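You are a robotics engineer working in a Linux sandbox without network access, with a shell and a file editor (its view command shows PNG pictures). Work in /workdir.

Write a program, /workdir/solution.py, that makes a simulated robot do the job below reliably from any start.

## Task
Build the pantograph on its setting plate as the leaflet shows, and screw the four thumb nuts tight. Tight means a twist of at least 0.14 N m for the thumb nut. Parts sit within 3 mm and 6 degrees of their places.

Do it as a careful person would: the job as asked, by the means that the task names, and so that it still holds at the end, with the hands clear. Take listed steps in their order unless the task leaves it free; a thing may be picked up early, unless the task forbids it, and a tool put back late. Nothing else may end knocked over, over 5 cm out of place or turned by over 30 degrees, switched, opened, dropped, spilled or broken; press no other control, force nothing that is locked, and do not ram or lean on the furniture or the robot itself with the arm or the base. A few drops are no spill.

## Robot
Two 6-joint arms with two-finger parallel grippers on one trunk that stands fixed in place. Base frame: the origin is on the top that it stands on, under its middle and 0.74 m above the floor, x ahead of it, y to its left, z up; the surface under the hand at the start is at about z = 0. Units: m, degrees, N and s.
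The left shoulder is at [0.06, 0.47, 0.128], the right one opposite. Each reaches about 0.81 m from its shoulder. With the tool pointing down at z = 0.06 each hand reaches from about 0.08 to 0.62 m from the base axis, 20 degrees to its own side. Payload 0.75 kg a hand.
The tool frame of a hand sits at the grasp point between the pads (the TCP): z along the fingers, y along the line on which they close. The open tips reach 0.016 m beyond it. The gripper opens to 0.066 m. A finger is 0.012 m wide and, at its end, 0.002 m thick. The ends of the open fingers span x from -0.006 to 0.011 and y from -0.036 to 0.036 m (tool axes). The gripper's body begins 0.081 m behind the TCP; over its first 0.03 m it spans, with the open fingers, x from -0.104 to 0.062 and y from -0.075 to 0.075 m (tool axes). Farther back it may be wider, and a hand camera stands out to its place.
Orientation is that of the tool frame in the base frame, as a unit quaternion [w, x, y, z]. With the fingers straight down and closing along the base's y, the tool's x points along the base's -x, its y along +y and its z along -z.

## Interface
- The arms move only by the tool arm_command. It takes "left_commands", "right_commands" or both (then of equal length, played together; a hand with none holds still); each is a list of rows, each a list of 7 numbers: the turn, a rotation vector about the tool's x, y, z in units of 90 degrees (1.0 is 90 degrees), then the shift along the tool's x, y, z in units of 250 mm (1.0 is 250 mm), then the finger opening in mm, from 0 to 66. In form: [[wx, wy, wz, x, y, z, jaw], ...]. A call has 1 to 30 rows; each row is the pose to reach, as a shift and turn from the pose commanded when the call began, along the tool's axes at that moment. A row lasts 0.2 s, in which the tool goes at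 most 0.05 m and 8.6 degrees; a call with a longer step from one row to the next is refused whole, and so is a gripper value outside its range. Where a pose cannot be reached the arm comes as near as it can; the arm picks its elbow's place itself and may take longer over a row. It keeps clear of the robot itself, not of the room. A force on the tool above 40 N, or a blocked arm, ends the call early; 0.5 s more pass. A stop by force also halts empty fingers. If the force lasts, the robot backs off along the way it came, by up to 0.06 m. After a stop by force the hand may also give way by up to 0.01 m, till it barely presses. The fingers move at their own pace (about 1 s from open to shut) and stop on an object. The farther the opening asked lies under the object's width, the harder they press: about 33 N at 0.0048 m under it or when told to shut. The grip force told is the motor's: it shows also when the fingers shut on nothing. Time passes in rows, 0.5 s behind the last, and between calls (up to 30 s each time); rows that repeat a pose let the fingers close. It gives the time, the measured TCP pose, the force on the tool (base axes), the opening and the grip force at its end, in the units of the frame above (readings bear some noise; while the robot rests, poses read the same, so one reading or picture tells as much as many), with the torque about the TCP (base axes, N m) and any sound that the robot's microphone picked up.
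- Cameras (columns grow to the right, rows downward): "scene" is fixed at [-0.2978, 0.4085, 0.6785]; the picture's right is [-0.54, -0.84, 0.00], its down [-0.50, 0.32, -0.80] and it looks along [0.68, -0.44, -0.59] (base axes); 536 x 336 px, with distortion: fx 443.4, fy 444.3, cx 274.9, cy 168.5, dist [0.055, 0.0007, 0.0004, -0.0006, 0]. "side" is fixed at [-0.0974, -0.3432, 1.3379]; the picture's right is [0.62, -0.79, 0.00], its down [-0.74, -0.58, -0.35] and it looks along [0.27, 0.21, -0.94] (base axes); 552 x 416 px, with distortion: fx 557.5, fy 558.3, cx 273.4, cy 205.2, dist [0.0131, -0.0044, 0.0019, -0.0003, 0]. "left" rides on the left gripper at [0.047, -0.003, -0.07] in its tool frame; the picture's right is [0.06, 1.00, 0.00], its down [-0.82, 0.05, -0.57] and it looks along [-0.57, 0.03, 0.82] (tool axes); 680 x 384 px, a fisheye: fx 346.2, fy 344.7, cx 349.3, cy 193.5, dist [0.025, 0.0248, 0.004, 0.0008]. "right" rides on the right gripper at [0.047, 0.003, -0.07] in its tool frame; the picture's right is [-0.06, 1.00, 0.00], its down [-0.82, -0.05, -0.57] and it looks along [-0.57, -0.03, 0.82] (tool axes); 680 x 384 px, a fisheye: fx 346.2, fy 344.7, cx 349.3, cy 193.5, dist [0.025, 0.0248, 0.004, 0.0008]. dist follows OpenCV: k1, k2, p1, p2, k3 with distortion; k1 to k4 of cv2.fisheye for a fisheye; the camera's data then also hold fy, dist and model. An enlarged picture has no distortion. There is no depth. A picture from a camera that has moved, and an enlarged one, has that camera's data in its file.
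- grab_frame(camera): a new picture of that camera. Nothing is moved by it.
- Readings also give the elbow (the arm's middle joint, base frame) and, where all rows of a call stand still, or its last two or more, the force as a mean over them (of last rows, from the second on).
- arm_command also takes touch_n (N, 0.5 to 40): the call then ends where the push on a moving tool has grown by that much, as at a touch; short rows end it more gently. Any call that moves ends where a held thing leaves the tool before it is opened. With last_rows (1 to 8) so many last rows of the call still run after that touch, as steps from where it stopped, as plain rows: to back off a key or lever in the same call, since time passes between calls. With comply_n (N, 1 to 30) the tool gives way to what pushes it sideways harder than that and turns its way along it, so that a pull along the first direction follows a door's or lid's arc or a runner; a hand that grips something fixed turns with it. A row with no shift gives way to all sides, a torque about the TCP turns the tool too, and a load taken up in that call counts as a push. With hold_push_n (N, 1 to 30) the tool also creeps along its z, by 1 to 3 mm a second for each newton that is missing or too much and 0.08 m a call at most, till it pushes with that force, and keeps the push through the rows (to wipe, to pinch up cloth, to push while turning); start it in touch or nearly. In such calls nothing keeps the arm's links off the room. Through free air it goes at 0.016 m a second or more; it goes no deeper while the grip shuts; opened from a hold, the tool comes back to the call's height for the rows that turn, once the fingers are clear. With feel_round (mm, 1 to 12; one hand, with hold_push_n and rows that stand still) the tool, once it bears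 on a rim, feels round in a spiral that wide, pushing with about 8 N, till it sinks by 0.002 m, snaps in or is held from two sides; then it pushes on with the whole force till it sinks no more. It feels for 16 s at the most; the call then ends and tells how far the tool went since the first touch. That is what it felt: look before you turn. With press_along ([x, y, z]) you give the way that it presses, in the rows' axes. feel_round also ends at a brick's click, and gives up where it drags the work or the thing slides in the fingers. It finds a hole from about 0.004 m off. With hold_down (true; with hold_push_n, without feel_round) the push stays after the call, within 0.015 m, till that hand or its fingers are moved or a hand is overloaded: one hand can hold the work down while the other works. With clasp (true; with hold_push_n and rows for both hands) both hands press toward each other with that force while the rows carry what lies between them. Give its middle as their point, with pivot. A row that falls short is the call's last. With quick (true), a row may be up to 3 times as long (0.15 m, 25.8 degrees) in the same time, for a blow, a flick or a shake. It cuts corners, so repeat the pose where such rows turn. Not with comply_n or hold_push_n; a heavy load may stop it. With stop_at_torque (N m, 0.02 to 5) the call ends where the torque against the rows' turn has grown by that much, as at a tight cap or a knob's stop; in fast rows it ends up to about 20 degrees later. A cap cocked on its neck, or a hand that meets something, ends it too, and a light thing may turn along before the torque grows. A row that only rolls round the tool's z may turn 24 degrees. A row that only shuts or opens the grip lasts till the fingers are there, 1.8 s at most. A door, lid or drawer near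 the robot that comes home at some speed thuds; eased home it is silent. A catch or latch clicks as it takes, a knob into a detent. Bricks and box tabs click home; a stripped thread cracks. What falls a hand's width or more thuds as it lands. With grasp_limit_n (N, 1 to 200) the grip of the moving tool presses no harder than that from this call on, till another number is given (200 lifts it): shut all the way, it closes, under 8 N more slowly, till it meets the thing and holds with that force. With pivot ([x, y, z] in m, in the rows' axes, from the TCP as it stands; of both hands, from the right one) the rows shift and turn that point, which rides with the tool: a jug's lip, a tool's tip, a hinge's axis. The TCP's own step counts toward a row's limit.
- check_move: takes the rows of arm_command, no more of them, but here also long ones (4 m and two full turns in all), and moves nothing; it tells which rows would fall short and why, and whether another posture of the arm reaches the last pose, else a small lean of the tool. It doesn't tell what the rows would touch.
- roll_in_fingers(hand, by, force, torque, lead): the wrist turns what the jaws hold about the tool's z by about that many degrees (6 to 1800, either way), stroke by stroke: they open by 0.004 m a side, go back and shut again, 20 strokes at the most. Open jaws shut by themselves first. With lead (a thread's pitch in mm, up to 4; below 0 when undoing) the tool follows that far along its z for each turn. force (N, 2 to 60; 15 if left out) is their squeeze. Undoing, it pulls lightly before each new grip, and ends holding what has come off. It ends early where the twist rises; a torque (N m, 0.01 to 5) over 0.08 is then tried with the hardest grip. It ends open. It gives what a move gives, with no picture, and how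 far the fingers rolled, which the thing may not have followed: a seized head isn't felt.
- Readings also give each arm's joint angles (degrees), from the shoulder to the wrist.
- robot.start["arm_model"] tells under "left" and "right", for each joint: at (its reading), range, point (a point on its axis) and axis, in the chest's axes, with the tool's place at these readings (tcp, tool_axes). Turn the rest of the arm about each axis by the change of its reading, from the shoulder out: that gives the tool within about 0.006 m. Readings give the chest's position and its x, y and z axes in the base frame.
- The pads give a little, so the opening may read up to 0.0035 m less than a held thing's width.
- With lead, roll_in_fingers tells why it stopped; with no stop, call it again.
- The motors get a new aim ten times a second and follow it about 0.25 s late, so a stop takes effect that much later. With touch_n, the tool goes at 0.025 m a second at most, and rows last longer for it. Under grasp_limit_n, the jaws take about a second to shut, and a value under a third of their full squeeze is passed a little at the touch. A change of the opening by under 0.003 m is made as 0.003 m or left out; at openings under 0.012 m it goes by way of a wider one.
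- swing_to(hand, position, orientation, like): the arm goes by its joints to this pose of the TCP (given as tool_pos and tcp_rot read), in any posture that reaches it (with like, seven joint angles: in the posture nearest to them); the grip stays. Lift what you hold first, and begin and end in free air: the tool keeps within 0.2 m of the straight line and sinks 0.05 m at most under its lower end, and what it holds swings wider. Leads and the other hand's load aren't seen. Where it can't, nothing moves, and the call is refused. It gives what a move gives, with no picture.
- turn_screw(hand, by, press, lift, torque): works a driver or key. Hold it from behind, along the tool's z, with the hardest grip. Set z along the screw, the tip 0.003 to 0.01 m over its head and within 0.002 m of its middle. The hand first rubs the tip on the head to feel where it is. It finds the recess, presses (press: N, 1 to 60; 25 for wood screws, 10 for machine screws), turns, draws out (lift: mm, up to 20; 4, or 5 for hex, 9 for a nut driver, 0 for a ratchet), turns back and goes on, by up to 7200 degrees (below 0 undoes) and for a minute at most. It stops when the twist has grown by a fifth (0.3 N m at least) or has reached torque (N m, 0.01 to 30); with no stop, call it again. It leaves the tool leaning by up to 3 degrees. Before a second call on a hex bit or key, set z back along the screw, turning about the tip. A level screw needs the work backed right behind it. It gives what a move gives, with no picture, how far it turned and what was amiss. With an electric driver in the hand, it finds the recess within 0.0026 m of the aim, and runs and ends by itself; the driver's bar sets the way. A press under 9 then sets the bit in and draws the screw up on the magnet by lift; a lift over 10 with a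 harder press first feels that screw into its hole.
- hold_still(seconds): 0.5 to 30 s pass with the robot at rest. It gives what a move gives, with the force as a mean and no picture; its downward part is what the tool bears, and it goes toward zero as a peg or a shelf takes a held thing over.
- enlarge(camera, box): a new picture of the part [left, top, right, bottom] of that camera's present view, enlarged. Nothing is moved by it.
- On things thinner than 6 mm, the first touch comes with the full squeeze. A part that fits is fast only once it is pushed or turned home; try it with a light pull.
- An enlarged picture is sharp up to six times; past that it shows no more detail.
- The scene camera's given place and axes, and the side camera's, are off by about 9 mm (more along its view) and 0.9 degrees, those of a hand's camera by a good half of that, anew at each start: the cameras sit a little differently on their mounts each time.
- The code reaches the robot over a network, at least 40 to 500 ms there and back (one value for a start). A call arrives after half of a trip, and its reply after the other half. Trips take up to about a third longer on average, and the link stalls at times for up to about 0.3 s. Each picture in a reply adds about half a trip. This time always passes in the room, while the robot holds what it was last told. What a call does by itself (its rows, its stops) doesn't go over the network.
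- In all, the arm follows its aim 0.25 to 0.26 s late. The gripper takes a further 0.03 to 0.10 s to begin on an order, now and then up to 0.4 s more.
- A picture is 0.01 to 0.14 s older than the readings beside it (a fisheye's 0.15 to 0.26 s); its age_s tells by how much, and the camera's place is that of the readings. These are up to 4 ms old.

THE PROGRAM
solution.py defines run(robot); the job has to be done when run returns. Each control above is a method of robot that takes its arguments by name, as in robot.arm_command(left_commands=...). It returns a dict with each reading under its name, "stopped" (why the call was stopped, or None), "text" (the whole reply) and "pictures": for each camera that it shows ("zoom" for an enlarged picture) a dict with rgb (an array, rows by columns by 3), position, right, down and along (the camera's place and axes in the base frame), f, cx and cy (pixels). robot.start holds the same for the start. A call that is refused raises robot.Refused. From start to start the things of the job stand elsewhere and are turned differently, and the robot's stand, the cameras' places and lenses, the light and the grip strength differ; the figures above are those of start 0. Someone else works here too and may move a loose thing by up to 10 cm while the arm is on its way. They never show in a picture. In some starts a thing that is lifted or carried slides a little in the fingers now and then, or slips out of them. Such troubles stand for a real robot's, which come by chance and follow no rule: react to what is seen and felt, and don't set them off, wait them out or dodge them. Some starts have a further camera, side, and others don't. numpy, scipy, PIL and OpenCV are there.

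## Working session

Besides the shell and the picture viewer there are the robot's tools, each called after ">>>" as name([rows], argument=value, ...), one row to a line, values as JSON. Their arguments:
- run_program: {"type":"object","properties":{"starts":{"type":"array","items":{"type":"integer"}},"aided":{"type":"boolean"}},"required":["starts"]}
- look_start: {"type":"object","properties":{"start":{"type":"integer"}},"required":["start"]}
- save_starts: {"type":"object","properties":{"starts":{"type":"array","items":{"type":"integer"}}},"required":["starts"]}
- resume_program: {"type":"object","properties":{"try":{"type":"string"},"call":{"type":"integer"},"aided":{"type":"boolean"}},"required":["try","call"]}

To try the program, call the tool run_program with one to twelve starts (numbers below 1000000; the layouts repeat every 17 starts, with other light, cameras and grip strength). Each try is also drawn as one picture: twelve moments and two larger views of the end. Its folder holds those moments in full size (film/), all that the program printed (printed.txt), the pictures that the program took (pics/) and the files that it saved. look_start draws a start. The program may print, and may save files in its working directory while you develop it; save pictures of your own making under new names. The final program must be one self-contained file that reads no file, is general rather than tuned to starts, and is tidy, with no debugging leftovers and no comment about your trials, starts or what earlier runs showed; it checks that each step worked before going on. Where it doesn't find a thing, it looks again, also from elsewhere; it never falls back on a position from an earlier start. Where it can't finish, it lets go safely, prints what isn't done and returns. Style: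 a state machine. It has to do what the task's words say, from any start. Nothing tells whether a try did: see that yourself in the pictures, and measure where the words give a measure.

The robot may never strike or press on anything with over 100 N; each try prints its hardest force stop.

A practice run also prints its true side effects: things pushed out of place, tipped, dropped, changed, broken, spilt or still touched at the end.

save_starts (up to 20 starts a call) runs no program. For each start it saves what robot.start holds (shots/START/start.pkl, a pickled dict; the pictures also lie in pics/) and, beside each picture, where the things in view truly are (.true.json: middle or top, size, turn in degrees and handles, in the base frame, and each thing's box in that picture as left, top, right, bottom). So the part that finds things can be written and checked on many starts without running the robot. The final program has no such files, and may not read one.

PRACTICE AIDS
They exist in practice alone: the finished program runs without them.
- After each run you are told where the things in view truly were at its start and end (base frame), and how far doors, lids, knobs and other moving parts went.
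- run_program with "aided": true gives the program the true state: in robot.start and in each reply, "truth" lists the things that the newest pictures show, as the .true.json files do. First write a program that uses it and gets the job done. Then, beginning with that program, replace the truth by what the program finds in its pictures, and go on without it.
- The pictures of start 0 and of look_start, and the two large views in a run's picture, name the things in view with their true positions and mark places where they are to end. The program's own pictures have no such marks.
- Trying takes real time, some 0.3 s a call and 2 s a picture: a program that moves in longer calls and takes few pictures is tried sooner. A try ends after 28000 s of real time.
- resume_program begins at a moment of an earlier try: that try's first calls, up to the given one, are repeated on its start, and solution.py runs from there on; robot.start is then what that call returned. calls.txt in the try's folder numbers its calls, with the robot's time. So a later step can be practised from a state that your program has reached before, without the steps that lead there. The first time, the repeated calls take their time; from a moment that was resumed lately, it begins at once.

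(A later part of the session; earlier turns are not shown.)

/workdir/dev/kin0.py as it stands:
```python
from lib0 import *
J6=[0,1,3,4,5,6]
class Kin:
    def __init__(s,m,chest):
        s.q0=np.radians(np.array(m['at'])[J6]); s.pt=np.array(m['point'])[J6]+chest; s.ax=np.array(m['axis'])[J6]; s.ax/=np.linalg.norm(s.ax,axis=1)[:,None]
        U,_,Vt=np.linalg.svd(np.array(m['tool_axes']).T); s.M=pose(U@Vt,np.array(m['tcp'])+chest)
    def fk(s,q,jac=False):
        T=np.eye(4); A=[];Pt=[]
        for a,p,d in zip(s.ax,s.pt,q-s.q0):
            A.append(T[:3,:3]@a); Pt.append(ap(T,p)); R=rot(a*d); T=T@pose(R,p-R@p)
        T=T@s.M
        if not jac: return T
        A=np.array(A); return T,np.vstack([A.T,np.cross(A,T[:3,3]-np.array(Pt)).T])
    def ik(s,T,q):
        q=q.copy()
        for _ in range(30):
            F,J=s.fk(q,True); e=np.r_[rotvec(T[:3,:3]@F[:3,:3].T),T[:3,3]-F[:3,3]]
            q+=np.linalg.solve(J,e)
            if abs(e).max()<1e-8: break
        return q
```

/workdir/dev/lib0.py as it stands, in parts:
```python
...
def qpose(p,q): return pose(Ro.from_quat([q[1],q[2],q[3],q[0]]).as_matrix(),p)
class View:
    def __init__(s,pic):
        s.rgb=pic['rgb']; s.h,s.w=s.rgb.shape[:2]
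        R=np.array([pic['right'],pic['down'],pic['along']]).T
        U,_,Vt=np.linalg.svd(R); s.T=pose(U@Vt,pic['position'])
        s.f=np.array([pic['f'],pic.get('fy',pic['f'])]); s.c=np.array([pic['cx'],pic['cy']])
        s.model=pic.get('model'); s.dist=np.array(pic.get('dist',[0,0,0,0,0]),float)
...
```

```bash
mkdir -p /workdir/src; cd /workdir/src; cat > s10_geometry.py <<'EOF'
# ---------------------------------------------------------------- geometry

MM = 0.001
UP = np.array([0.0, 0.0, 1.0])


def pose(R=np.eye(3), p=(0, 0, 0)):
    T = np.eye(4)
    T[:3, :3] = R
    T[:3, 3] = p
    return T


def shift(x=0.0, y=0.0, z=0.0):
    return pose(p=(x, y, z))


def inverse(T):
    return pose(T[:3, :3].T, -T[:3, :3].T @ T[:3, 3])


def apply(T, points):
    return np.asarray(points, float) @ T[:3, :3].T + T[:3, 3]


def rotation(vector):
    return cv2.Rodrigues(np.asarray(vector, float))[0]


def rotvec(R):
    return Rotation.from_matrix(R).as_rotvec()


def turn(axis, degrees):
    """Pose that turns about the x, y or z axis."""
    return pose(rotation(np.radians(degrees) * np.eye(3)["xyz".index(axis)]))


def twist(x):
    """Pose from a rotation vector and a shift."""
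    return pose(rotation(x[:3]), x[3:])


def untwist(T):
    return np.r_[rotvec(T[:3, :3]), T[:3, 3]]


def unit(v):
    return v / np.maximum(np.linalg.norm(v, axis=-1, keepdims=True), 1e-12)


def nearest_rotation(M):
    U, _, Vt = np.linalg.svd(M)
    return U @ Vt


def angle_between(a, b):
    return np.degrees(np.arccos(np.clip(unit(a) @ unit(b), -1, 1)))


def heading(v):
    return np.degrees(np.arctan2(v[1], v[0]))


def wrap(degrees, period=360.0):
    return (degrees + period / 2) % period - period / 2


def turn_onto(a, b):
    """The least rotation that takes direction a to direction b."""
    axis = np.cross(unit(a), unit(b))
    if np.linalg.norm(axis) < 1e-9:
        axis = np.cross(a, [0.6, 0.8, 0.01])
    return rotation(unit(axis) * np.radians(angle_between(a, b)))


def raised(T, dz):
    return shift(z=dz) @ T


def blend(A, B, s):
    """The pose a share s of the way from A to B."""
    R = A[:3, :3] @ rotation(s * rotvec(A[:3, :3].T @ B[:3, :3]))
    return pose(R, A[:3, 3] + s * (B[:3, 3] - A[:3, 3]))


def distance(A, B):
    """Shift (m) and turn (degrees) between two poses."""
    return (np.linalg.norm(A[:3, 3] - B[:3, 3]),
            np.degrees(np.linalg.norm(rotvec(A[:3, :3].T @ B[:3, :3]))))


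def hand_down(point, yaw, pitch=0.0):
    """Tool pose, fingers down; at yaw 0 the camera looks ahead, and pitch turns it downward."""
    return shift(*point) @ turn("z", yaw) @ turn("y", 180 + pitch)
EOF
cat > s20_vision.py <<'EOF'
# ---------------------------------------------------------------- pictures and edge fitting

# How an edge shows: the step in (log R, log G, log B) from outside to inside.
ANY = (0.0, 0.0, 0.0)
LIGHTER = (0.58, 0.58, 0.58)
DARKER = (-0.58, -0.58, -0.58)
BLACKER = (-0.3, -0.5, -0.8)
YELLOWER = (0.7, 0.2, -0.9)
STROKE = (9.0, 9.0, 9.0)  # a thin dark line instead of a step


class View:
    """One picture with its lens. The pose is the one that the robot reads."""

    def __init__(self, picture):
        self.rgb = picture["rgb"]
        self.size = np.array(self.rgb.shape[1::-1])
        axes = np.array([picture["right"], picture["down"], picture["along"]]).T
        self.read_pose = pose(nearest_rotation(axes), picture["position"])
        self.f = np.array([picture["f"], picture.get("fy", picture["f"])])
        self.c = np.array([picture["cx"], picture["cy"]])
        self.fisheye = picture.get("model") == "fisheye"
        self.k = np.array(picture.get("dist", np.zeros(4)), float)
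        self.hidden = np.zeros(self.rgb.shape[:2], np.uint8)
        self.blurred = {}

    def bend(self, theta):
        t2 = theta * theta
        k = self.k
        return theta * (1 + t2 * (k[0] + t2 * (k[1] + t2 * (k[2] + t2 * k[3]))))

    def project(self, P):
        if self.fisheye:
            r = np.hypot(P[..., 0], P[..., 1]) + 1e-12
            theta = np.minimum(np.arctan2(r, P[..., 2]), 1.6)
            return P[..., :2] * (self.bend(theta) / r)[..., None] * self.f + self.c
        return P[..., :2] / np.maximum(P[..., 2:], 1e-3) * self.f + self.c

    def rays(self, uv):
        m = (np.asarray(uv, float) - self.c) / self.f
        if not self.fisheye:
            return unit(np.concatenate([m, np.ones_like(m[..., :1])], -1))
        d = np.hypot(m[..., 0], m[..., 1]) + 1e-12
        table = np.linspace(0, 1.6, 800)
        theta = np.interp(d, self.bend(table), table)
        return np.concatenate([m * (np.sin(theta) / d)[..., None], np.cos(theta)[..., None]], -1)

    def log_colour(self, sigma):
        sigma = max(sigma, 0.6)
        if sigma not in self.blurred:
            smooth = cv2.GaussianBlur(self.rgb.astype(np.float32), (0, 0), sigma)
            self.blurred[sigma] = np.log(smooth + 20.0)
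        return self.blurred[sigma]

    def shows(self, uv, border=2):
        """Which pixel places lie inside the picture and are not behind a finger."""
        inside = ((uv > border) & (uv < self.size - 1 - border)).all(-1)
        ij = np.clip(np.rint(uv), 0, self.size - 1).astype(int)
        return inside & (self.hidden[ij[..., 1], ij[..., 0]] == 0)


def sample(image, uv):
    """Bilinear samples at a 2-D array of pixel places."""
    uv = uv.astype(np.float32)
    return cv2.remap(image, uv[..., 0], uv[..., 1], cv2.INTER_LINEAR,
                     borderMode=cv2.BORDER_REPLICATE)


class Shape:
    """A rigid thing of boxes and upright cylinders, with rims and strokes on its faces.

    edges() gives rows of: point, tangent, direction to the inside, look.
    """

    def __init__(self, step):
        self.step = step
        self.boxes, self.cylinders, self.marks = [], [], []

    def box(self, low, high, look, crease=ANY):
        self.boxes.append((np.array(low, float) * MM, np.array(high, float) * MM, look, crease))

    def cylinder(self, x, y, z0, z1, r, look, crease=ANY):
        self.cylinders.append((np.array([x, y, z0, z1, r]) * MM, look, crease))

    def line(self, a, b, inside, look, step=None):
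        count = max(2, int(round(np.linalg.norm(b - a) / (step or self.step))))
        rows = np.empty((count, 12))
        rows[:, :3] = a + (np.arange(count)[:, None] + 0.5) / count * (b - a)
        rows[:, 3:] = np.r_[unit(b - a), inside, look]
        return rows

    def circle(self, x, y, z, r, look):
        count = max(16, int(round(2 * np.pi * r / self.step)))
        a = (np.arange(count) + 0.5) * 2 * np.pi / count
        out = np.stack([np.cos(a), np.sin(a), 0 * a], 1)
        return np.hstack([[x, y, z] + r * out, np.cross(UP, out), -out, np.tile(look, (count, 1))])

    def mark_line(self, a, b, inside, look, step=None):
        self.marks.append((self.line(np.array(a) * MM, np.array(b) * MM, inside, look, step), 1))

    def mark_circle(self, x, y, z, r, look, facing=1):
        self.marks.append((self.circle(x * MM, y * MM, z * MM, r * MM, look), facing))

    def box_edges(self, eye, low, high, look, crease):
        ends = (low, high)
        for along, i, j in ((0, 1, 2), (1, 0, 2), (2, 0, 1)):
            for si, sj in ((0, 0), (0, 1), (1, 0), (1, 1)):
                a = low.copy()
                a[i], a[j] = ends[si][i], ends[sj][j]
                sees_i = (eye[i] - a[i]) * (2 * si - 1) > 0
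                sees_j = (eye[j] - a[j]) * (2 * sj - 1) > 0
                style = crease if sees_i and sees_j else look
                if (sees_i or sees_j) and style is not None:
                    b = a.copy()
                    b[along] = high[along]
                    inside = np.zeros(3)
                    inside[i], inside[j] = 1 - 2 * si, 1 - 2 * sj
                    yield self.line(a, b, inside, style)

    def cylinder_edges(self, eye, size, look, crease):
        x, y, z0, z1, r = size
        if look is None:
            return
        for z, sign in ((z0, -1), (z1, 1)):
            rows = self.circle(x, y, z, r, look)
            sees_side = ((rows[:, :3] - eye) * rows[:, 6:9]).sum(1) > 0
            rows[:, 8] = -sign
            if (eye[2] - z) * sign <= 0:
                yield rows[sees_side]
            elif crease is None:
                yield rows[~sees_side]
            else:
                rows[sees_side, 9:] = crease
                yield rows
        away = np.hypot(eye[0] - x, eye[1] - y)
        if away > r * 1.05:
            middle = np.arctan2(eye[1] - y, eye[0] - x)
            for a in middle + np.arccos(r / away) * np.array([-1, 1]):
                out = np.array([np.cos(a), np.sin(a), 0])
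                yield self.line([x, y, z0] + r * out, [x, y, z1] + r * out, -out, look)

    def edges(self, eye):
        parts = [rows for rows, facing in self.marks if (eye[2] - rows[0, 2]) * facing > 0]
        for box in self.boxes:
            parts.extend(self.box_edges(eye, *box))
        for cylinder in self.cylinders:
            parts.extend(self.cylinder_edges(eye, *cylinder))
        rows = np.vstack(parts)
        return rows[~self.covers(rows[:, :3], eye, -0.1 * MM)]

    def covers(self, points, eye, grow):
        """Which sight lines from the points to the eye pass through this shape."""
        d = eye - points
        d = np.where(np.abs(d) < 1e-9, 1e-9, d)
        hit = np.zeros(len(points), bool)
        for low, high, _, _ in self.boxes:
            a, b = (low - grow - points) / d, (high + grow - points) / d
            hit |= np.maximum(np.minimum(a, b).max(1), 0) < np.minimum(np.maximum(a, b).min(1), 1)
        for (x, y, z0, z1, r), _, _ in self.cylinders:
            a, b = (z0 - grow - points[:, 2]) / d[:, 2], (z1 + grow - points[:, 2]) / d[:, 2]
            first, last = np.maximum(np.minimum(a, b), 0), np.minimum(np.maximum(a, b), 1)
            flat = points[:, :2] - [x, y]
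            s = -(flat * d[:, :2]).sum(1) / (d[:, :2] ** 2).sum(1)
            nearest = flat + np.clip(s, first, np.maximum(first, last))[:, None] * d[:, :2]
            hit |= (first < last) & (np.linalg.norm(nearest, axis=1) < r + grow)
        return hit


def visible_edges(shape, T, others=()):
    """Edge samples of a shape at T (camera frame) that other (shape, pose) pairs leave free."""
    rows = shape.edges(inverse(T)[:3, 3])
    for other, place, margin in others:
        back = inverse(place)
        rows = rows[~other.covers(apply(back @ T, rows[:, :3]), back[:3, 3], margin)]
    return rows


def project_edges(view, T, rows):
    """Pixel places and inward picture normals of edge samples; T may be a stack of poses."""
    R, p = np.swapaxes(T[..., :3, :3], -1, -2), T[..., None, :3, 3]
    P = rows[:, :3] @ R + p
    uv = view.project(P)
    along = unit(view.project(P + 1e-4 * rows[:, 3:6] @ R) - uv)
    normal = np.stack([-along[..., 1], along[..., 0]], -1)
    inward = view.project(P + 1e-4 * rows[:, 6:9] @ R) - uv
    return uv, normal * np.where((inward * normal).sum(-1) < 0, -1, 1)[..., None]


def edge_strength(outer, middle, inner, look):
    """How strongly log colours across an edge show the look that it should have."""
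    step = inner - outer
    signed = (step * look).sum(-1)
    stroke = 1.7 * (np.minimum(inner, outer) - middle).sum(-1)
    plain = np.linalg.norm(step, axis=-1)
    return np.where(look[..., 0] == STROKE[0], stroke, np.where(look.any(-1), signed, plain))


def score_poses(view, poses, rows, scale, full=0.25):
    """Mean edge support, 0 to 1, of each pose at a blur of scale pixels."""
    image = view.log_colour(0.7 * scale)
    scores = []
    for i in range(0, len(poses), 500):
        uv, normal = project_edges(view, poses[i:i + 500], rows)
        colours = [sample(image, uv + k * 1.3 * scale * normal) for k in (-1, 0, 1)]
        support = np.tanh(np.maximum(edge_strength(*colours, rows[None, :, 9:]), 0) / full)
        scores.append(np.where(view.shows(uv), support, 0.15).mean(1))
    return np.concatenate(scores)


def match_edges(view, T, rows, scale):
    """Look along each sample's normal for its edge: rows, normal, offset (px), strength."""
    uv, normal = project_edges(view, T, rows)
    keep = view.shows(uv) & view.shows(uv + 3 * scale * normal) & view.shows(uv - 3 * scale * normal)
    rows, uv, normal = rows[keep], uv[keep], normal[keep]
    if not len(rows):
        return rows, normal, np.zeros(0), np.zeros(0)
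    image = view.log_colour(0.7 * scale)
    k = np.arange(-13, 14) * 0.5 * scale
    across = uv[:, None] + k[None, :, None] * normal[:, None]
    side = 1.2 * scale * normal[:, None, ::-1] * [1, -1]
    profile = (sample(image, across) + sample(image, across + side) + sample(image, across - side)) / 3
    look = rows[:, None, 9:]
    strength = np.where(look[..., 0] == STROKE[0],
                        edge_strength(profile[:, :-10], profile[:, 5:-5], profile[:, 10:], look),
                        edge_strength(profile[:, 3:-7], profile[:, 5:-5], profile[:, 7:-3], look))
    k = k[5:-5]
    a, b, c = strength[:, :-2], strength[:, 1:-1], strength[:, 2:]
    liking = np.sqrt(np.maximum(b, 0)) * np.exp(-0.5 * (k[1:-1] / (2.8 * scale)) ** 2)
    liking *= (b >= a) & (b >= c)
    n, best = np.arange(len(rows)), liking.argmax(1)
    linear = np.exp(profile).sum(-1)
    slope = np.where(look[..., 0] == STROKE[0], -linear[:, 5:-5], np.abs(linear[:, 7:-3] - linear[:, 3:-7]))
    offset = k[best + 1] + 0.5 * scale * peak_offset(a[n, best], b[n, best], c[n, best])
    # The log picture shifts a blurred edge to its dark side; the linear one does not.
    near = np.clip(best[:, None] + 1 + np.arange(-2, 3), 1, len(k) - 2)
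    top = near[n, slope[n[:, None], near].argmax(1)]
    sharp = (slope[n, top] >= np.maximum(slope[n, top - 1], slope[n, top + 1])) & \
        (slope[n, top] > 0.6 * b[n, best] * linear[n, top + 5] / 1.73)
    exact = k[top] + 0.5 * scale * peak_offset(slope[n, top - 1], slope[n, top], slope[n, top + 1])
    return rows, normal, np.where(sharp, exact, offset), np.where(liking[n, best] > 0, b[n, best], 0)


def peak_offset(a, b, c):
    return np.clip(0.5 * (a - c) / np.minimum(a - 2 * b + c, -1e-6), -0.5, 0.5)


class Fit:
    """A fitted pose with its support (share of edges found) and its information matrix."""

    def __init__(self, T, support, count, information):
        self.T, self.support, self.count, self.information = T, support, count, information


def fit_shape(views, shape, T, scales, others=(), prior=None, faint=0.06):
    """Refine the pose T (camera frame) of a shape on pictures from one place.

    scales are blurs in milliradians, coarse to fine; prior is (pose, frame in it, six sigmas).
    """
    information, found = np.zeros((6, 6)), np.zeros(0)
    for mrad in scales:
        rows = visible_edges(shape, T, others)
        J, r, w, tolerance = [], [], [], []
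        for view in views:
            scale = max(round(mrad * view.f[0] / 500) / 2, 1.0)
            seen, normal, offset, strength = match_edges(view, T, rows, scale)
            P = apply(T, seen[:, :3])
            uv = view.project(P)
            slope = np.stack([((view.project(P + 1e-5 * e) - uv) * normal).sum(1) / 1e-5
                              for e in T[:3, :3].T], 1)
            J.append(np.hstack([np.cross(seen[:, :3], slope), slope]))
            r.append(offset)
            w.append(np.clip(strength / faint - 0.7, 0, 1))
            tolerance.append(np.full(len(seen), scale))
        J, r, w, tolerance = np.vstack(J), np.concatenate(r), np.concatenate(w), np.concatenate(tolerance)
        if w.sum() < 8:
            return Fit(T, 0.0, len(r), np.zeros((6, 6)))
        A, b = prior_terms(T, prior)
        x = np.zeros(6)
        for width in (3.0, 2.0, 1.2, 0.8, 0.6, 0.6):
            weight = w / (1 + ((r - J @ x) / (width * tolerance)) ** 2) ** 2 / tolerance ** 2
            information = J.T @ (J * weight[:, None])
            x = np.linalg.solve(information + A, J.T @ (weight * r) + b)
        T = T @ twist(x)
        found = w * (np.abs(r - J @ x) < 1.0 * tolerance)
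    return Fit(T, found.mean(), len(found), information)


def prior_terms(T, prior):
    damping = np.diag(1 / np.array([0.5, 0.5, 0.5, 0.05, 0.05, 0.05]) ** 2)
    if prior is None:
        return damping, np.zeros(6)
    expected, frame, sigmas = prior
    def error(x):
        return untwist(inverse(expected @ frame) @ T @ twist(x) @ frame) / sigmas
    e = error(np.zeros(6))
    J = np.stack([(error(1e-5 * d) - e) / 1e-5 for d in np.eye(6)], 1)
    return J.T @ J + damping, -J.T @ e
EOF
cat > ../dev/base.py <<'EOF'
import numpy as np, cv2, glob, pickle, json, time, os, sys
from scipy.spatial.transform import Rotation
from scipy.optimize import least_squares
np.set_printoptions(precision=2,suppress=True,linewidth=200)
def load(*names):
    for n in names:
        f=glob.glob(f'/workdir/src/{n}*.py')[0]; exec(compile(open(f).read(),f,'exec'),globals())
load('s10','s20')
def draw(view,shape,T,others=(),im=None,col=(0,255,0),z=1):
    if im is None:
        im=(255*(view.rgb[:,:,::-1]/255.)**0.7).astype(np.uint8)
        if z!=1: im=cv2.resize(im,None,fx=z,fy=z,interpolation=cv2.INTER_CUBIC)
        im=np.ascontiguousarray(im)
    rows=visible_edges(shape,T,others); uv,n=project_edges(view,T,rows)
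    for p,ok in zip(uv,view.shows(uv)):
        if ok: cv2.circle(im,tuple(int(round(((a+.5)*z-.5)*16)) for a in p),14,col,-1,cv2.LINE_AA,4)
    return im
def sheet(ims,cols,size=None,f='/workdir/tmp/a.png'):
    if size: ims=[cv2.resize(i,size,interpolation=cv2.INTER_AREA) for i in ims]
    ims=list(ims)+[np.zeros_like(ims[0])]*(-len(ims)%cols)
    cv2.imwrite(f,np.vstack([np.hstack(ims[i:i+cols]) for i in range(0,len(ims),cols)]))
def label(im,t,y=16,s=.5): cv2.putText(im,t,(4,y),0,s,(0,0,0),3); cv2.putText(im,t,(4,y),0,s,(255,255,255),1); return im
EOF
cd ../dev; cat > t5.py <<'EOF'
from base import *
import base
H=83.85
PK=[(0,75),(H,0),(0,-75),(-H,0)]
def plate(th=8,pk=11.6):
    s=Shape(5*MM); s.box((-110,-175,-th),(110,175,0),LIGHTER,ANY)
    for x,y in PK:
        for dx,dy in((1,0),(-1,0),(0,1),(0,-1)):
            c=np.array([x+dx*pk,y+dy*pk,0]); t=np.array([-dy,dx,0])*pk*.9
            s.mark_line(c-t,c+t,(-dx,-dy,0),DARKER,3*MM)
    N=[(-H,150),(0,75),(H,0),(0,-75),(-H,-150)]
    for a,b in list(zip(N,N[1:]))+[((0,75),(-H,0)),((-H,0),(0,-75))]:
        a,b=np.r_[a,0.],np.r_[b,0.]; d=unit(b-a); s.mark_line(a+d*24,b-d*24,np.cross(UP,d),STROKE,2*MM)
    s.cylinder(-H,150,0,10,11,None)
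    return s
S=plate()
TP=shift(0.366,-0.044,0.017)@turn('z',7)
def hide(v):
    d=(cv2.GaussianBlur(v.rgb,(0,0),1).max(2)<55).astype(np.uint8); d=cv2.morphologyEx(d,cv2.MORPH_OPEN,np.ones((5,5)))
    v.hidden=cv2.dilate(d,np.ones((5,5)))
def lock(v,T0):
    rng=np.random.default_rng(0); T=T0
    for sr,st,sc,n in((4,.008,8,3000),(1.3,.005,4,1500)):
        X=np.array([twist(rng.normal(size=6)*np.r_[[np.radians(sr)]*3,[st]*3])@T for _ in range(n)])
        rows=visible_edges(S,T); rows=rows[rows[:,9]!=9][::2]
        T=X[score_poses(v,X,rows,sc).argmax()]
    return fit_shape([v],S,T,[12,12,8,6,4,3,2,2,2])
if __name__=='__main__':
  for run in('005_start0','005_start17'):
    d=pickle.load(open(f'../runs/{run}/log.pkl','rb')); ims=[]; out=[]
    for l in d['log']:
        v=View(l['pic']); hide(v); f=lock(v,inverse(v.read_pose)@TP)
        C=TP@inverse(f.T); e=untwist(inverse(v.read_pose)@C)
        out.append((f.T,f.support,f.information))
        if len(out)%5==0: print(l['hand'],round(f.support,2),f.count,np.degrees(e[:3]),e[3:]*1e3)
        ims.append(label(draw(v,S,f.T),f'{f.support:.2f}',40,1.2))
    pickle.dump(out,open(f'../runs/{run}/fits.pkl','wb'))
    print(np.array([o[1] for o in out]))
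  sheet(ims[::6][:9],3,(544,307))
EOF
time python3 t5.py
```

```text
right 0.97 462 [-2.06  0.19 -2.39] [ 3.78 -0.74 -5.19]
right 0.95 405 [-2.42  1.56 -1.97] [ 3.54 -4.55 -6.08]
right 0.99 573 [-2.13  0.78 -2.53] [ 1.49 -1.4  -5.81]
right 0.98 304 [-0.36  3.66 -0.55] [-5.87 -6.45 -7.86]
right 0.88 254 [-2.07  1.07 -2.28] [ 3.38 -1.45 -7.05]
right 0.96 240 [-1.81 -0.12 -2.57] [ 2.65 -0.21 -5.  ]
right 0.97 281 [-0.29  3.74 -0.31] [-4.95 -7.72 -9.03]
left 0.94 84 [-5.17  0.99 -0.28] [ -3.18 -12.28  12.94]
left 0.96 212 [-4.84  2.56 -1.13] [ -5.02 -14.05  12.77]
left 0.9 247 [-5.04  2.45 -1.  ] [ -5.91 -13.84  13.01]
left 0.91 315 [-1.2   3.86  1.42] [-6.17 -4.58 11.47]
left 0.92 332 [-2.72  4.35 -0.23] [ -6.76 -12.32  14.45]
[0.89 0.96 0.96 0.82 0.97 0.95 0.99 0.95 0.82 0.95 0.84 0.84 0.96 0.95 0.99 0.95 0.88 0.94 0.9  0.98 0.99 0.92 0.91 0.94 0.88 0.88 0.96 0.96 0.94 0.96 0.91 0.81 0.97 0.95 0.97 0.87 0.93 0.88 0.86
 0.94 0.98 0.94 0.92 0.96 0.96 0.86 0.88 0.97 0.96 0.9  0.93 0.95 0.9  0.87 0.91 0.92 0.89 0.89 0.97 0.92 0.78 0.97 1.   0.89]
right 0.97 470 [-2.02 -0.14 -2.34] [ 7.52 -1.39  3.6 ]
right 0.92 401 [-2.41  1.26 -1.89] [ 7.54 -5.04  2.69]
right 0.96 592 [-2.02  0.5  -2.5 ] [ 5.49 -2.07  2.83]
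right 0.95 303 [-0.58  3.38 -0.46] [-1.31 -7.53  0.37]
right 0.86 234 [-1.83  0.75 -2.25] [ 7.35 -1.43  1.31]
right 0.94 245 [-1.77 -0.42 -2.5 ] [ 6.28 -0.73  3.97]
right 0.95 271 [-0.47  3.49 -0.17] [-0.16 -8.64 -0.48]
left 0.93 87 [-5.04  1.37  0.39] [-4.29 -7.86  6.44]
left 0.97 208 [-4.63  3.   -0.46] [-6.19 -9.37  6.66]
left 0.89 242 [-4.87  2.9  -0.28] [-6.81 -8.66  6.78]
left 0.91 314 [-1.14  4.37  2.16] [-7.66  0.37  5.44]
left 0.89 319 [-2.6   4.81  0.5 ] [-7.97 -7.13  8.29]
[0.8  0.96 0.95 0.81 0.97 0.92 0.97 0.94 0.81 0.92 0.89 0.81 0.97 0.95 0.96 0.85 0.87 0.94 0.92 0.95 0.97 0.9  0.91 0.93 0.86 0.91 0.96 0.94 0.95 0.94 0.9  0.85 0.97 0.93 0.95 0.87 0.94 0.94 0.88
 0.93 0.97 0.94 0.91 0.96 0.97 0.9  0.85 0.97 0.98 0.89 0.9  0.95 0.9  0.88 0.91 0.93 0.88 0.91 0.95 0.89 0.93 0.97 1.   0.86]
real	0m58.155s
user	0m57.938s
sys	0m1.511s
```

View /workdir/tmp/a.png

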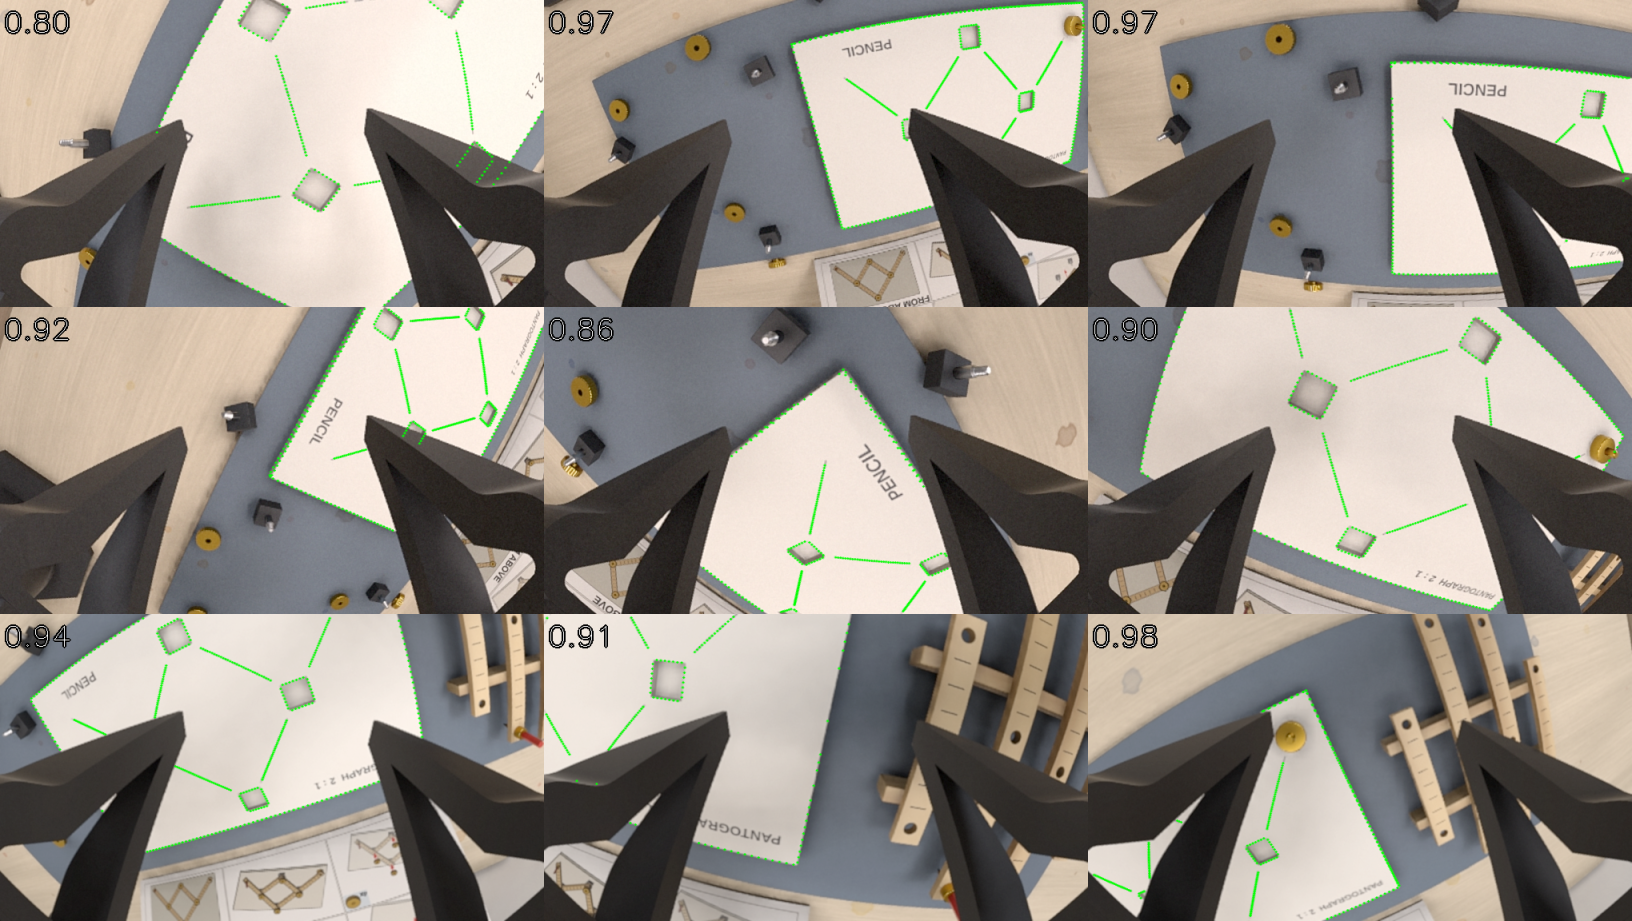

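```bash
cd /workdir/dev; cat > t6.py <<'EOF'
from base import *
from kin0 import Kin,J6,qpose
TP=shift(0.366,-0.044,0.017)@turn('z',7)
def data(run,hand):
    d=pickle.load(open(f'../runs/{run}/log.pkl','rb')); F=pickle.load(open(f'../runs/{run}/fits.pkl','rb'))
    K=Kin(d['model'][hand],np.array([0,0,0.128])); D=[]; prev=None
    for l,f in zip(d['log'],F):
        if l['hand']!=hand: continue
        r=l['r']; v=View(l['pic']); Tm=qpose(r[hand+'_tool_pos'],r[hand+'_tcp_rot'])
        q=np.radians(np.array(r[hand+'_joint angles'])[J6])
        D.append(dict(q=q,Tm=Tm,C=v.read_pose,true=TP@inverse(f[0]),I=f[2],Tcp=f[0]))
    X=np.mean([untwist(inverse(D[0]['Tm'])@D[0]['C'])*0+untwist(inverse(inverse(D[0]['Tm'])@D[0]['C'])@inverse(x['Tm'])@x['C']) for x in D],0)
    M=inverse(D[0]['Tm'])@D[0]['C']@twist(X)
    for x in D:
        x['q']=K.ik(x['C']@inverse(M),x['q']); x['dir']=np.sign(x['q']-prev) if prev is not None else np.zeros(6); prev=x['q']
        T,J=K.fk(x['q'],True)
        # gravity levers
        x['J']=J; x['T']=T
    return K,M,D
def levers(K,q):
    T=np.eye(4); A=[];Pt=[]
    for a,p,d in zip(K.ax,K.pt,q-K.q0):
        A.append(T[:3,:3]@a); Pt.append(apply(T,p)); R=rotation(a*d); T=T@pose(R,p-R@p)
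    T=T@K.M; A=np.array(A);Pt=np.array(Pt)
    hand=apply(T,[-0.015,0,-0.12]); masses=[(1,0.8,(Pt[1]+Pt[2])/2),(2,0.9,Pt[3]),(5,0.9,hand)]
    g=np.zeros(6)
    for k,m,c in masses:
        for j in range(k+1): g[j]+=A[j]@np.cross(c-Pt[j],[0,0,-9.81*m])
    return g
if __name__=='__main__':
 for run in('005_start0','005_start17'):
  for hand in('right','left'):
    K,M,D=data(run,hand)
    if run=='005_start0': print(M.round(4).tolist())
    for x in D: x['g']=levers(K,x['q'])
    for mode in('off','off+g','off+g+dir','off+g+sg'):
        def res(p):
            out=[]
            for x in D:
                q=x['q']+p[:6]
                if 'g' in mode: q=q+p[18:24]*x['g']
                if 'dir' in mode: q=q+p[24:30]*x['dir']
                if 'sg' in mode: q=q+p[24:30]*np.tanh(x['g']/0.03)
                C=twist(p[12:18])@K.fk(q)@M@twist(p[6:12])
                e=untwist(inverse(C@inverse(M))@x['true']@inverse(M)); out.append(np.r_[np.degrees(e[:3])*3,e[3:]*1e3])
            return np.r_[np.ravel(out),p[:6]/.05,p[6:9]/.01,p[9:12]/.006,p[12:15]/[.001,.001,.01],p[15:18]/.001,p[18:]/.05]
        s=least_squares(res,np.zeros(30),loss='soft_l1'); r=s.fun[:len(D)*6].reshape(-1,6)
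        print(run,hand,mode,'rms deg',r[:,:3].std(0)/3,'mm',r[:,3:].std(0)); 
        print('    off',np.degrees(s.x[:6]),'mount',np.degrees(s.x[6:9]),s.x[9:12]*1e3,'g',np.degrees(s.x[18:24]),'d',np.degrees(s.x[24:]))
EOF
time python3 t6.py
```

```text
[[-0.061, -0.8163, -0.5744, 0.0482], [0.9981, -0.0495, -0.0357, 0.0022], [0.0007, -0.5755, 0.8178, -0.07], [0.0, 0.0, 0.0, 1.0]]
005_start0 right off rms deg [0.11 0.12 0.09] mm [0.44 0.31 0.53]
    off [ 1.39 -0.05 -0.17 -0.62 -2.27 -1.73] mount [0.16 0.4  0.18] [-1.39 -1.47 -8.68] g [0. 0. 0. 0. 0. 0.] d [0. 0. 0. 0. 0. 0.]
005_start0 right off+g rms deg [0.11 0.13 0.09] mm [0.42 0.3  0.53]
    off [ 1.39 -0.03 -0.14 -0.62 -2.26 -1.72] mount [0.16 0.39 0.18] [-1.39 -1.67 -8.27] g [ 0.   -0.   -0.01  0.42  0.12  0.18] d [0. 0. 0. 0. 0. 0.]
005_start0 right off+g+dir rms deg [0.11 0.13 0.09] mm [0.4  0.31 0.53]
    off [ 1.38 -0.07 -0.15 -0.62 -2.25 -1.72] mount [0.16 0.39 0.17] [-1.4  -1.75 -8.2 ] g [ 0.    0.   -0.01  0.31  0.09  0.2 ] d [ 0.01 -0.    0.   -0.02 -0.01 -0.01]
005_start0 right off+g+sg rms deg [0.11 0.13 0.09] mm [0.43 0.29 0.53]
    off [ 1.39 -0.02 -0.07 -0.61 -2.25 -1.72] mount [0.16 0.39 0.18] [-1.39 -1.69 -8.23] g [-0.   -0.   -0.01  0.17  0.05  0.02] d [-0.   -0.02 -0.07  0.03  0.01  0.02]
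[[0.0588, -0.816, -0.575, 0.0473], [0.9983, 0.0486, 0.0332, -0.0023], [0.0009, -0.5759, 0.8175, -0.0687], [0.0, 0.0, 0.0, 1.0]]
005_start0 left off rms deg [0.88 0.43 0.26] mm [0.51 2.48 1.97]
    off [ 1.66  0.97 -0.46 -4.58  0.09  2.99] mount [-0.65 -0.39 -0.41] [ 0.35 -4.47  6.53] g [0. 0. 0. 0. 0. 0.] d [0. 0. 0. 0. 0. 0.]
005_start0 left off+g rms deg [0.88 0.43 0.26] mm [0.5  2.46 1.95]
    off [ 1.71  1.65 -0.97 -4.57  0.06  3.  ] mount [-0.65 -0.39 -0.41] [ 0.39 -4.33  6.28] g [-0.   -0.05  0.08 -0.45  0.15 -0.43] d [0. 0. 0. 0. 0. 0.]
005_start0 left off+g+dir rms deg [0.88 0.44 0.25] mm [0.47 2.46 1.9 ]
    off [ 1.71  1.52 -0.77 -4.56  0.07  3.03] mount [-0.66 -0.4  -0.42] [ 0.36 -4.36  6.33] g [ 0.   -0.04  0.03 -0.33  0.19 -0.46] d [ 0.01 -0.01  0.01  0.04  0.02  0.  ]
005_start0 left off+g+sg rms deg [0.88 0.43 0.25] mm [0.49 2.47 1.95]
    off [ 1.72  0.84 -0.53 -4.57  0.05  3.  ] mount [-0.65 -0.39 -0.41] [ 0.39 -4.3   6.23] g [ 0.   -0.06  0.09 -0.65  0.32  0.01] d [ 0.    0.84 -0.53  0.02 -0.02 -0.09]
005_start17 right off rms deg [0.09 0.16 0.06] mm [0.39 0.28 0.51]
    off [ 1.38 -0.   -0.18 -0.7  -2.28 -1.51] mount [0.1  0.28 0.09] [ 2.4  -2.32 -0.38] g [0. 0. 0. 0. 0. 0.] d [0. 0. 0. 0. 0. 0.]
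005_start17 right off+g rms deg [0.09 0.17 0.06] mm [0.37 0.26 0.5 ]
    off [ 1.4   0.09 -0.24 -0.7  -2.27 -1.52] mount [0.1  0.27 0.09] [ 2.39 -2.55  0.1 ] g [ 0.   -0.01  0.01  0.41  0.24 -0.07] d [0. 0. 0. 0. 0. 0.]
005_start17 right off+g+dir rms deg [0.09 0.17 0.06] mm [0.37 0.27 0.51]
    off [ 1.39  0.07 -0.25 -0.7  -2.27 -1.51] mount [0.1  0.27 0.09] [ 2.38 -2.58  0.12] g [ 0.   -0.01  0.01  0.33  0.21 -0.06] d [ 0.   -0.   -0.   -0.01 -0.01 -0.  ]
005_start17 right off+g+sg rms deg [0.09 0.17 0.06] mm [0.37 0.26 0.5 ]
    off [ 1.4   0.05 -0.13 -0.7  -2.27 -1.51] mount [0.1  0.27 0.09] [ 2.39 -2.56  0.11] g [ 0.   -0.01  0.01  0.29  0.12  0.01] d [ 0.    0.05 -0.13  0.01  0.01 -0.01]
005_start17 left off rms deg [1.01 0.46 0.29] mm [0.55 2.99 2.21]
    off [ 1.69  0.94 -0.49 -4.62  0.03  2.64] mount [-0.48  0.25  0.07] [-0.67  0.41  0.92] g [0. 0. 0. 0. 0. 0.] d [0. 0. 0. 0. 0. 0.]
005_start17 left off+g rms deg [1.02 0.46 0.29] mm [0.56 2.98 2.2 ]
    off [ 1.73  1.43 -0.87 -4.61  0.03  2.66] mount [-0.48  0.25  0.07] [-0.63  0.42  0.95] g [ 0.   -0.04  0.06 -0.25  0.3  -0.48] d [0. 0. 0. 0. 0. 0.]
005_start17 left off+g+dir rms deg [1.02 0.47 0.29] mm [0.52 2.97 2.17]
    off [ 1.73  1.36 -0.85 -4.61  0.04  2.69] mount [-0.48  0.24  0.07] [-0.63  0.4   0.99] g [-0.   -0.03  0.05 -0.03  0.31 -0.5 ] d [ 0.01 -0.    0.02  0.04  0.02  0.  ]
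005_start17 left off+g+sg rms deg [1.01 0.46 0.29] mm [0.55 2.99 2.2 ]
    off [ 1.73  0.73 -0.45 -4.61  0.01  2.65] mount [-0.48  0.25  0.07] [-0.63  0.45  0.88] g [ 0.   -0.04  0.06 -0.39  0.71  0.01] d [ 0.    0.73 -0.45  0.01 -0.05 -0.1 ]
real	0m58.477s
user	0m58.454s
sys	0m0.172s
```

```bash
cd /workdir/dev; cat > t7.py <<'EOF'
from t6 import *
for run in('005_start0',):
  for hand in('right','left'):
    K,M,D=data(run,hand)
    Q=np.degrees(np.array([x['q'] for x in D]))
    print('lattice',np.abs(np.exp(2j*np.pi*Q/(360/4096)).mean(0)))
    def res(p):
        out=[]
        for x in D:
            C=twist(p[12:18])@K.fk(x['q']+p[:6])@M@twist(p[6:12])
            e=untwist(inverse(C@inverse(M))@x['true']@inverse(M)); out.append(np.r_[np.degrees(e[:3])*3,e[3:]*1e3])
        return np.r_[np.ravel(out),p[:6]/.05,p[6:9]/.01,p[9:12]/.006,p[12:15]/[.001,.001,.01],p[15:18]/.001]
    s=least_squares(res,np.zeros(18),loss='cauchy'); r=s.fun[:len(D)*6].reshape(-1,6)
    print(np.degrees(s.x[:6]), 'mad',1.48*np.median(abs(r),0)/[3,3,3,1,1,1])
    if hand=='left':
      for x,e in zip(D,r): print(np.degrees(x['q']).round(0),e/[3,3,3,1,1,1],np.sqrt(np.diag(np.linalg.inv(x['I'])))[:3]*57)
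EOF
python3 t7.py
```

```text
lattice [0.14 0.03 0.16 0.14 0.13 0.27]
[ 1.55 -0.38 -0.28 -0.81 -2.15 -1.68] mad [0.06 0.09 0.04 0.35 0.29 0.21]
lattice [0.1  0.29 0.15 0.12 0.13 0.06]
[ 1.54  0.81 -0.47 -4.51  0.33  2.85] mad [0.12 0.1  0.06 0.29 0.26 0.43]
[ 55.  48.  24.   9. 113.  38.] [ 0.05 -0.13 -0.03  0.72  0.17 -0.06] [0.08 0.1  0.05]
[62. 14. 95.  9. 65. 87.] [-0.08  0.07 -0.01 -0.    0.02  0.21] [0.1  0.08 0.06]
[ 53.  14.  83.  12. 100.  36.] [ 0.13  0.   -0.11 -0.06 -0.42  0.48] [0.11 0.26 0.07]
[48. 20. 87.  4. 77. 79.] [-0.1   0.03 -0.06 -0.21  0.13 -0.27] [0.23 0.21 0.1 ]
[ 51.  37.  45.  -1. 118.  11.] [ 0.09  0.18  0.04 -0.47 -0.03 -0.75] [0.1  0.21 0.06]
[66. 32. 59. -8. 96. -4.] [ 0.01  0.05 -0.01 -0.36 -0.    0.52] [0.05 0.08 0.04]
[41. 25. 82. 20. 81. 51.] [-0.02 -0.25 -0.04  0.2  -0.33  0.2 ] [0.11 0.18 0.08]
[ 51.  35.  43.   8.  98. 104.] [-0.04  0.03 -0.06  0.05 -0.25 -0.3 ] [0.2  0.19 0.07]
[ 51.  37.  41.   4. 100.  65.] [ 0.1  -0.11  0.09  0.04  0.4  -0.48] [0.09 0.23 0.07]
[53. 19. 90. 15. 66. 94.] [ 0.19 -0.13  0.06 -0.    0.23  0.66] [0.09 0.09 0.05]
[46. 34. 66. 12. 82. 60.] [-0.1  -0.12 -0.07 -0.32 -0.23 -0.23] [0.09 0.14 0.08]
[55. 15. 74. -2. 91. 19.] [-0.08 -0.02  0.01  0.43 -0.18  0.09] [0.1  0.12 0.05]
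[ 56.  22.  75.   8. 104.  38.] [-0.06  0.53  0.01 -0.5  -0.08 -1.68] [0.18 0.31 0.06]
[56. 43. 46.  3. 96. 66.] [ 0.12 -0.08 -0.04  0.21  0.05 -0.18] [0.08 0.09 0.06]
[55. 27. 75. -3. 73. 48.] [-0.02 -0.02  0.06 -0.43  0.17  0.33] [0.07 0.1  0.07]
[ 53.  27.  65.   1.  90. -22.] [-0.09  0.05  0.01 -0.01 -0.04  0.1 ] [0.05 0.09 0.04]
[ 53.  16.  75.   1. 102. -10.] [-0.    0.08  0.03 -0.18 -0.15  0.27] [0.11 0.14 0.05]
[ 66.  30.  57.   4.  98. 107.] [ 0.04  0.04  0.02  0.11  0.35 -0.16] [0.09 0.1  0.07]
[56. 28. 67. -8. 83.  8.] [ 0.04  0.1   0.02 -0.01  0.49 -0.29] [0.07 0.08 0.05]
[64. 14. 84. -6. 85. 81.] [ 0.07 -0.01  0.06  0.28  0.31  0.57] [0.1  0.12 0.07]
[ 61.  55.  30.  -5. 120.   1.] [ 0.17 -0.03 -0.11  0.13 -0.12 -0.03] [0.12 0.11 0.06]
[ 44.  38.  54.  10. 106.  26.] [-0.08 -0.09  0.03  0.15 -0.28 -0.51] [0.07 0.12 0.06]
[42. 31. 59. 18. 99. 85.] [ 0.02  0.07  0.02  0.19  0.09 -0.47] [0.2  0.29 0.09]
[ 58.  54.  21.   6. 103.  30.] [ 0.1  -0.05 -0.01  0.49  0.59  0.21] [0.06 0.09 0.04]
[ 72.  38.  53.  -2.  86. 125.] [-0.06  0.07  0.09 -0.24 -0.09  0.42] [0.06 0.08 0.06]
[54. 22. 68. 23. 98. 72.] [-0.09  0.03  0.02  0.16 -0.51  0.09] [0.12 0.14 0.04]
[41. 29. 57. 13. 99. 81.] [ -4.76   2.18  -1.39  -2.29 -13.68  -9.95] [1.84 2.15 0.5 ]
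[50. 25. 80.  6. 79. 51.] [-0.09 -0.26  0.04  0.13 -0.08  0.29] [0.13 0.12 0.09]
```

```bash
cd /workdir/dev; cat > t8.py <<'EOF'
from t6 import *
rows=[]
for run in ('005_start0','005_start17'):
  d=pickle.load(open(f'../runs/{run}/log.pkl','rb'))
  for hand in('right','left'):
    K=Kin(d['model'][hand],np.array([0,0,0.128])); prev=None
    for l in d['log']:
        if l['hand']!=hand: continue
        r=l['r']; q=np.radians(np.array(r[hand+'_joint angles'])[J6]); Tm=qpose(r[hand+'_tool_pos'],r[hand+'_tcp_rot'])
        qm=K.ik(Tm,q); qc=K.ik(qpose(*l['cmd']),q)
        if prev is not None and qm[2]>np.radians(35): rows.append(np.r_[np.degrees(qc-qm),np.degrees(qm-prev),levers(K,qm),hand=='left'])
        prev=qm
R=np.array(rows)
for j in range(6):
    for s in(1,-1):
        m=R[:,6+j]*s>2; A=np.c_[np.ones(m.sum()),R[m,12+j]]; x=np.linalg.lstsq(A,R[m,j],rcond=None)[0] if j in(1,2,3,4) else np.array([R[m,j].mean(),0])
        print(j,s,x.round(3).tolist(),'res',(R[m,j]-A@x).std().round(3),'g range',R[m,12+j].min().round(2),R[m,12+j].max().round(2), 'L-R',((R[m,j]-A@x)[R[m,-1]==1].mean()-(R[m,j]-A@x)[R[m,-1]==0].mean()).round(2))
EOF
python3 t8.py
```

```text
0 1 [0.121, 0.0] res 0.099 g range 0.0 0.0 L-R -0.04
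0 -1 [-0.046, 0.0] res 0.108 g range 0.0 0.0 L-R 0.05
1 1 [0.432, -0.091] res 0.131 g range 6.22 9.77 L-R -0.07
1 -1 [-0.229, -0.199] res 0.107 g range 4.33 9.4 L-R 0.01
2 1 [0.672, -0.162] res 0.158 g range 4.01 4.56 L-R 0.02
2 -1 [-0.712, -0.031] res 0.244 g range 4.03 4.54 L-R 0.04
3 1 [0.169, -0.746] res 0.109 g range -0.16 0.2 L-R -0.0
3 -1 [-0.137, -0.574] res 0.112 g range -0.08 0.17 L-R -0.03
4 1 [0.179, -0.385] res 0.185 g range -0.16 0.14 L-R 0.07
4 -1 [-0.171, -0.64] res 0.165 g range -0.11 0.17 L-R -0.03
5 1 [0.189, 0.0] res 0.167 g range -0.02 0.01 L-R 0.09
5 -1 [-0.208, 0.0] res 0.129 g range -0.02 0.02 L-R 0.03
```

```bash
cd /workdir; cat > build.sh <<'EOF'
#!/bin/bash
# usage: build.sh main_file [parts...]
cd /workdir
m=$1; shift
{ cat src/s00_header.py; for p in "$@"; do printf '\n\n'; cat src/${p}_*.py; done; printf '\n\n'; cat $m; } > solution.py
python3 -m py_compile solution.py
EOF
chmod +x build.sh
cat > src/s00_header.py <<'EOF'
import cv2
import numpy as np
from scipy.spatial.transform import Rotation
EOF
cat > dev/m1.py <<'EOF'
import pickle
J6=[0,1,3,4,5,6]
class Kin:
    def __init__(s,m,chest):
        s.q0=np.radians(np.array(m['at'])[J6]); s.pt=np.array(m['point'])[J6]+chest; s.ax=unit(np.array(m['axis'])[J6])
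        s.M=pose(nearest_rotation(np.array(m['tool_axes']).T),np.array(m['tcp'])+chest)
    def fk(s,q,jac=False):
        T=np.eye(4); A=[];Pt=[]
        for a,p,d in zip(s.ax,s.pt,q-s.q0):
            A.append(T[:3,:3]@a); Pt.append(apply(T,p)); R=rotation(a*d); T=T@pose(R,p-R@p)
        T=T@s.M
        if not jac: return T
        A=np.array(A); return T,np.vstack([A.T,np.cross(A,T[:3,3]-np.array(Pt)).T])
    def ik(s,T,q):
        q=q.copy()
        for _ in range(30):
            F,J=s.fk(q,True); e=np.r_[rotvec(T[:3,:3]@F[:3,:3].T),T[:3,3]-F[:3,3]]
            q+=np.linalg.solve(J,e)
            if abs(e).max()<1e-8: break
        return q
def quat(T):
    q=Rotation.from_matrix(T[:3,:3]).as_quat(); return [q[3],q[0],q[1],q[2]]
def qpose(p,q): return pose(Rotation.from_quat([q[1],q[2],q[3],q[0]]).as_matrix(),p)
def run(robot):
    np.set_printoptions(precision=2,suppress=True,linewidth=200)
    hand='right'; K=Kin(robot.start['arm_model'][hand],np.array([0,0,.128]))
    robot.swing_to(hand='left',position=[0.3,0.4,0.25],orientation=[0,0,1,0])
    T=hand_down([0.36,-0.08,0.09],0)
    r=robot.swing_to(hand=hand,position=T[:3,3].tolist(),orientation=quat(T))
    qc=K.ik(T,np.radians(np.array(r[hand+'_joint angles'])[J6])); qc0=qc.copy()
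    def step(dq,n=1):
        nonlocal qc
        D=untwist(inverse(K.fk(qc))@K.fk(qc+np.radians(dq))); qc=qc+np.radians(dq)
        r=robot.arm_command(right_commands=[[*(D[:3]/(np.pi/2)),*(D[3:]/.25),66]]*n)
        qm=K.ik(qpose(r[hand+'_tool_pos'],r[hand+'_tcp_rot']),qc)
        print(np.degrees(qc-qc0),np.degrees(qm-qc0),r[hand+'_tool_pos'],r[hand+'_contact_force'])
    for i in range(4): step(np.zeros(6))
    for j,d,n in((0,.04,10),(1,.15,12),(4,.08,10)):
        print('joint',j)
        for s in(1,-1):
            for i in range(n): step(np.eye(6)[j]*d*s)
    log=[]
    for hand,s in(('right',-1),('left',1)):
        T=hand_down([0.33,-0.044+s*0.05,0.07],-s*20,10)
        robot.swing_to(hand=hand,position=T[:3,3].tolist(),orientation=quat(T))
        for jaw in(66,44,24,12,0):
            r=robot.arm_command(**{hand+'_commands':[[0,0,0,0,0,0,jaw]]*5})
            g=robot.grab_frame(camera=hand)['pictures'][hand]
            z=robot.enlarge(camera=hand,box=[190,60,510,330])['pictures']['zoom']
            log.append(dict(hand=hand,jaw=r[hand+'_grip_width'],full=g,pic=z)); print(hand,jaw,r[hand+'_grip_width'],r[hand+'_grip_force'],r['time_s'])
        robot.arm_command(**{hand+'_commands':[[0,0,0,0,0,-.2,66]]})
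        robot.swing_to(hand=hand,position=[0.3,s*0.4,0.25],orientation=[0,0,1,0])
    pickle.dump(log,open('log.pkl','wb'))
EOF
./build.sh dev/m1.py s10
```

```text
(no output)
```

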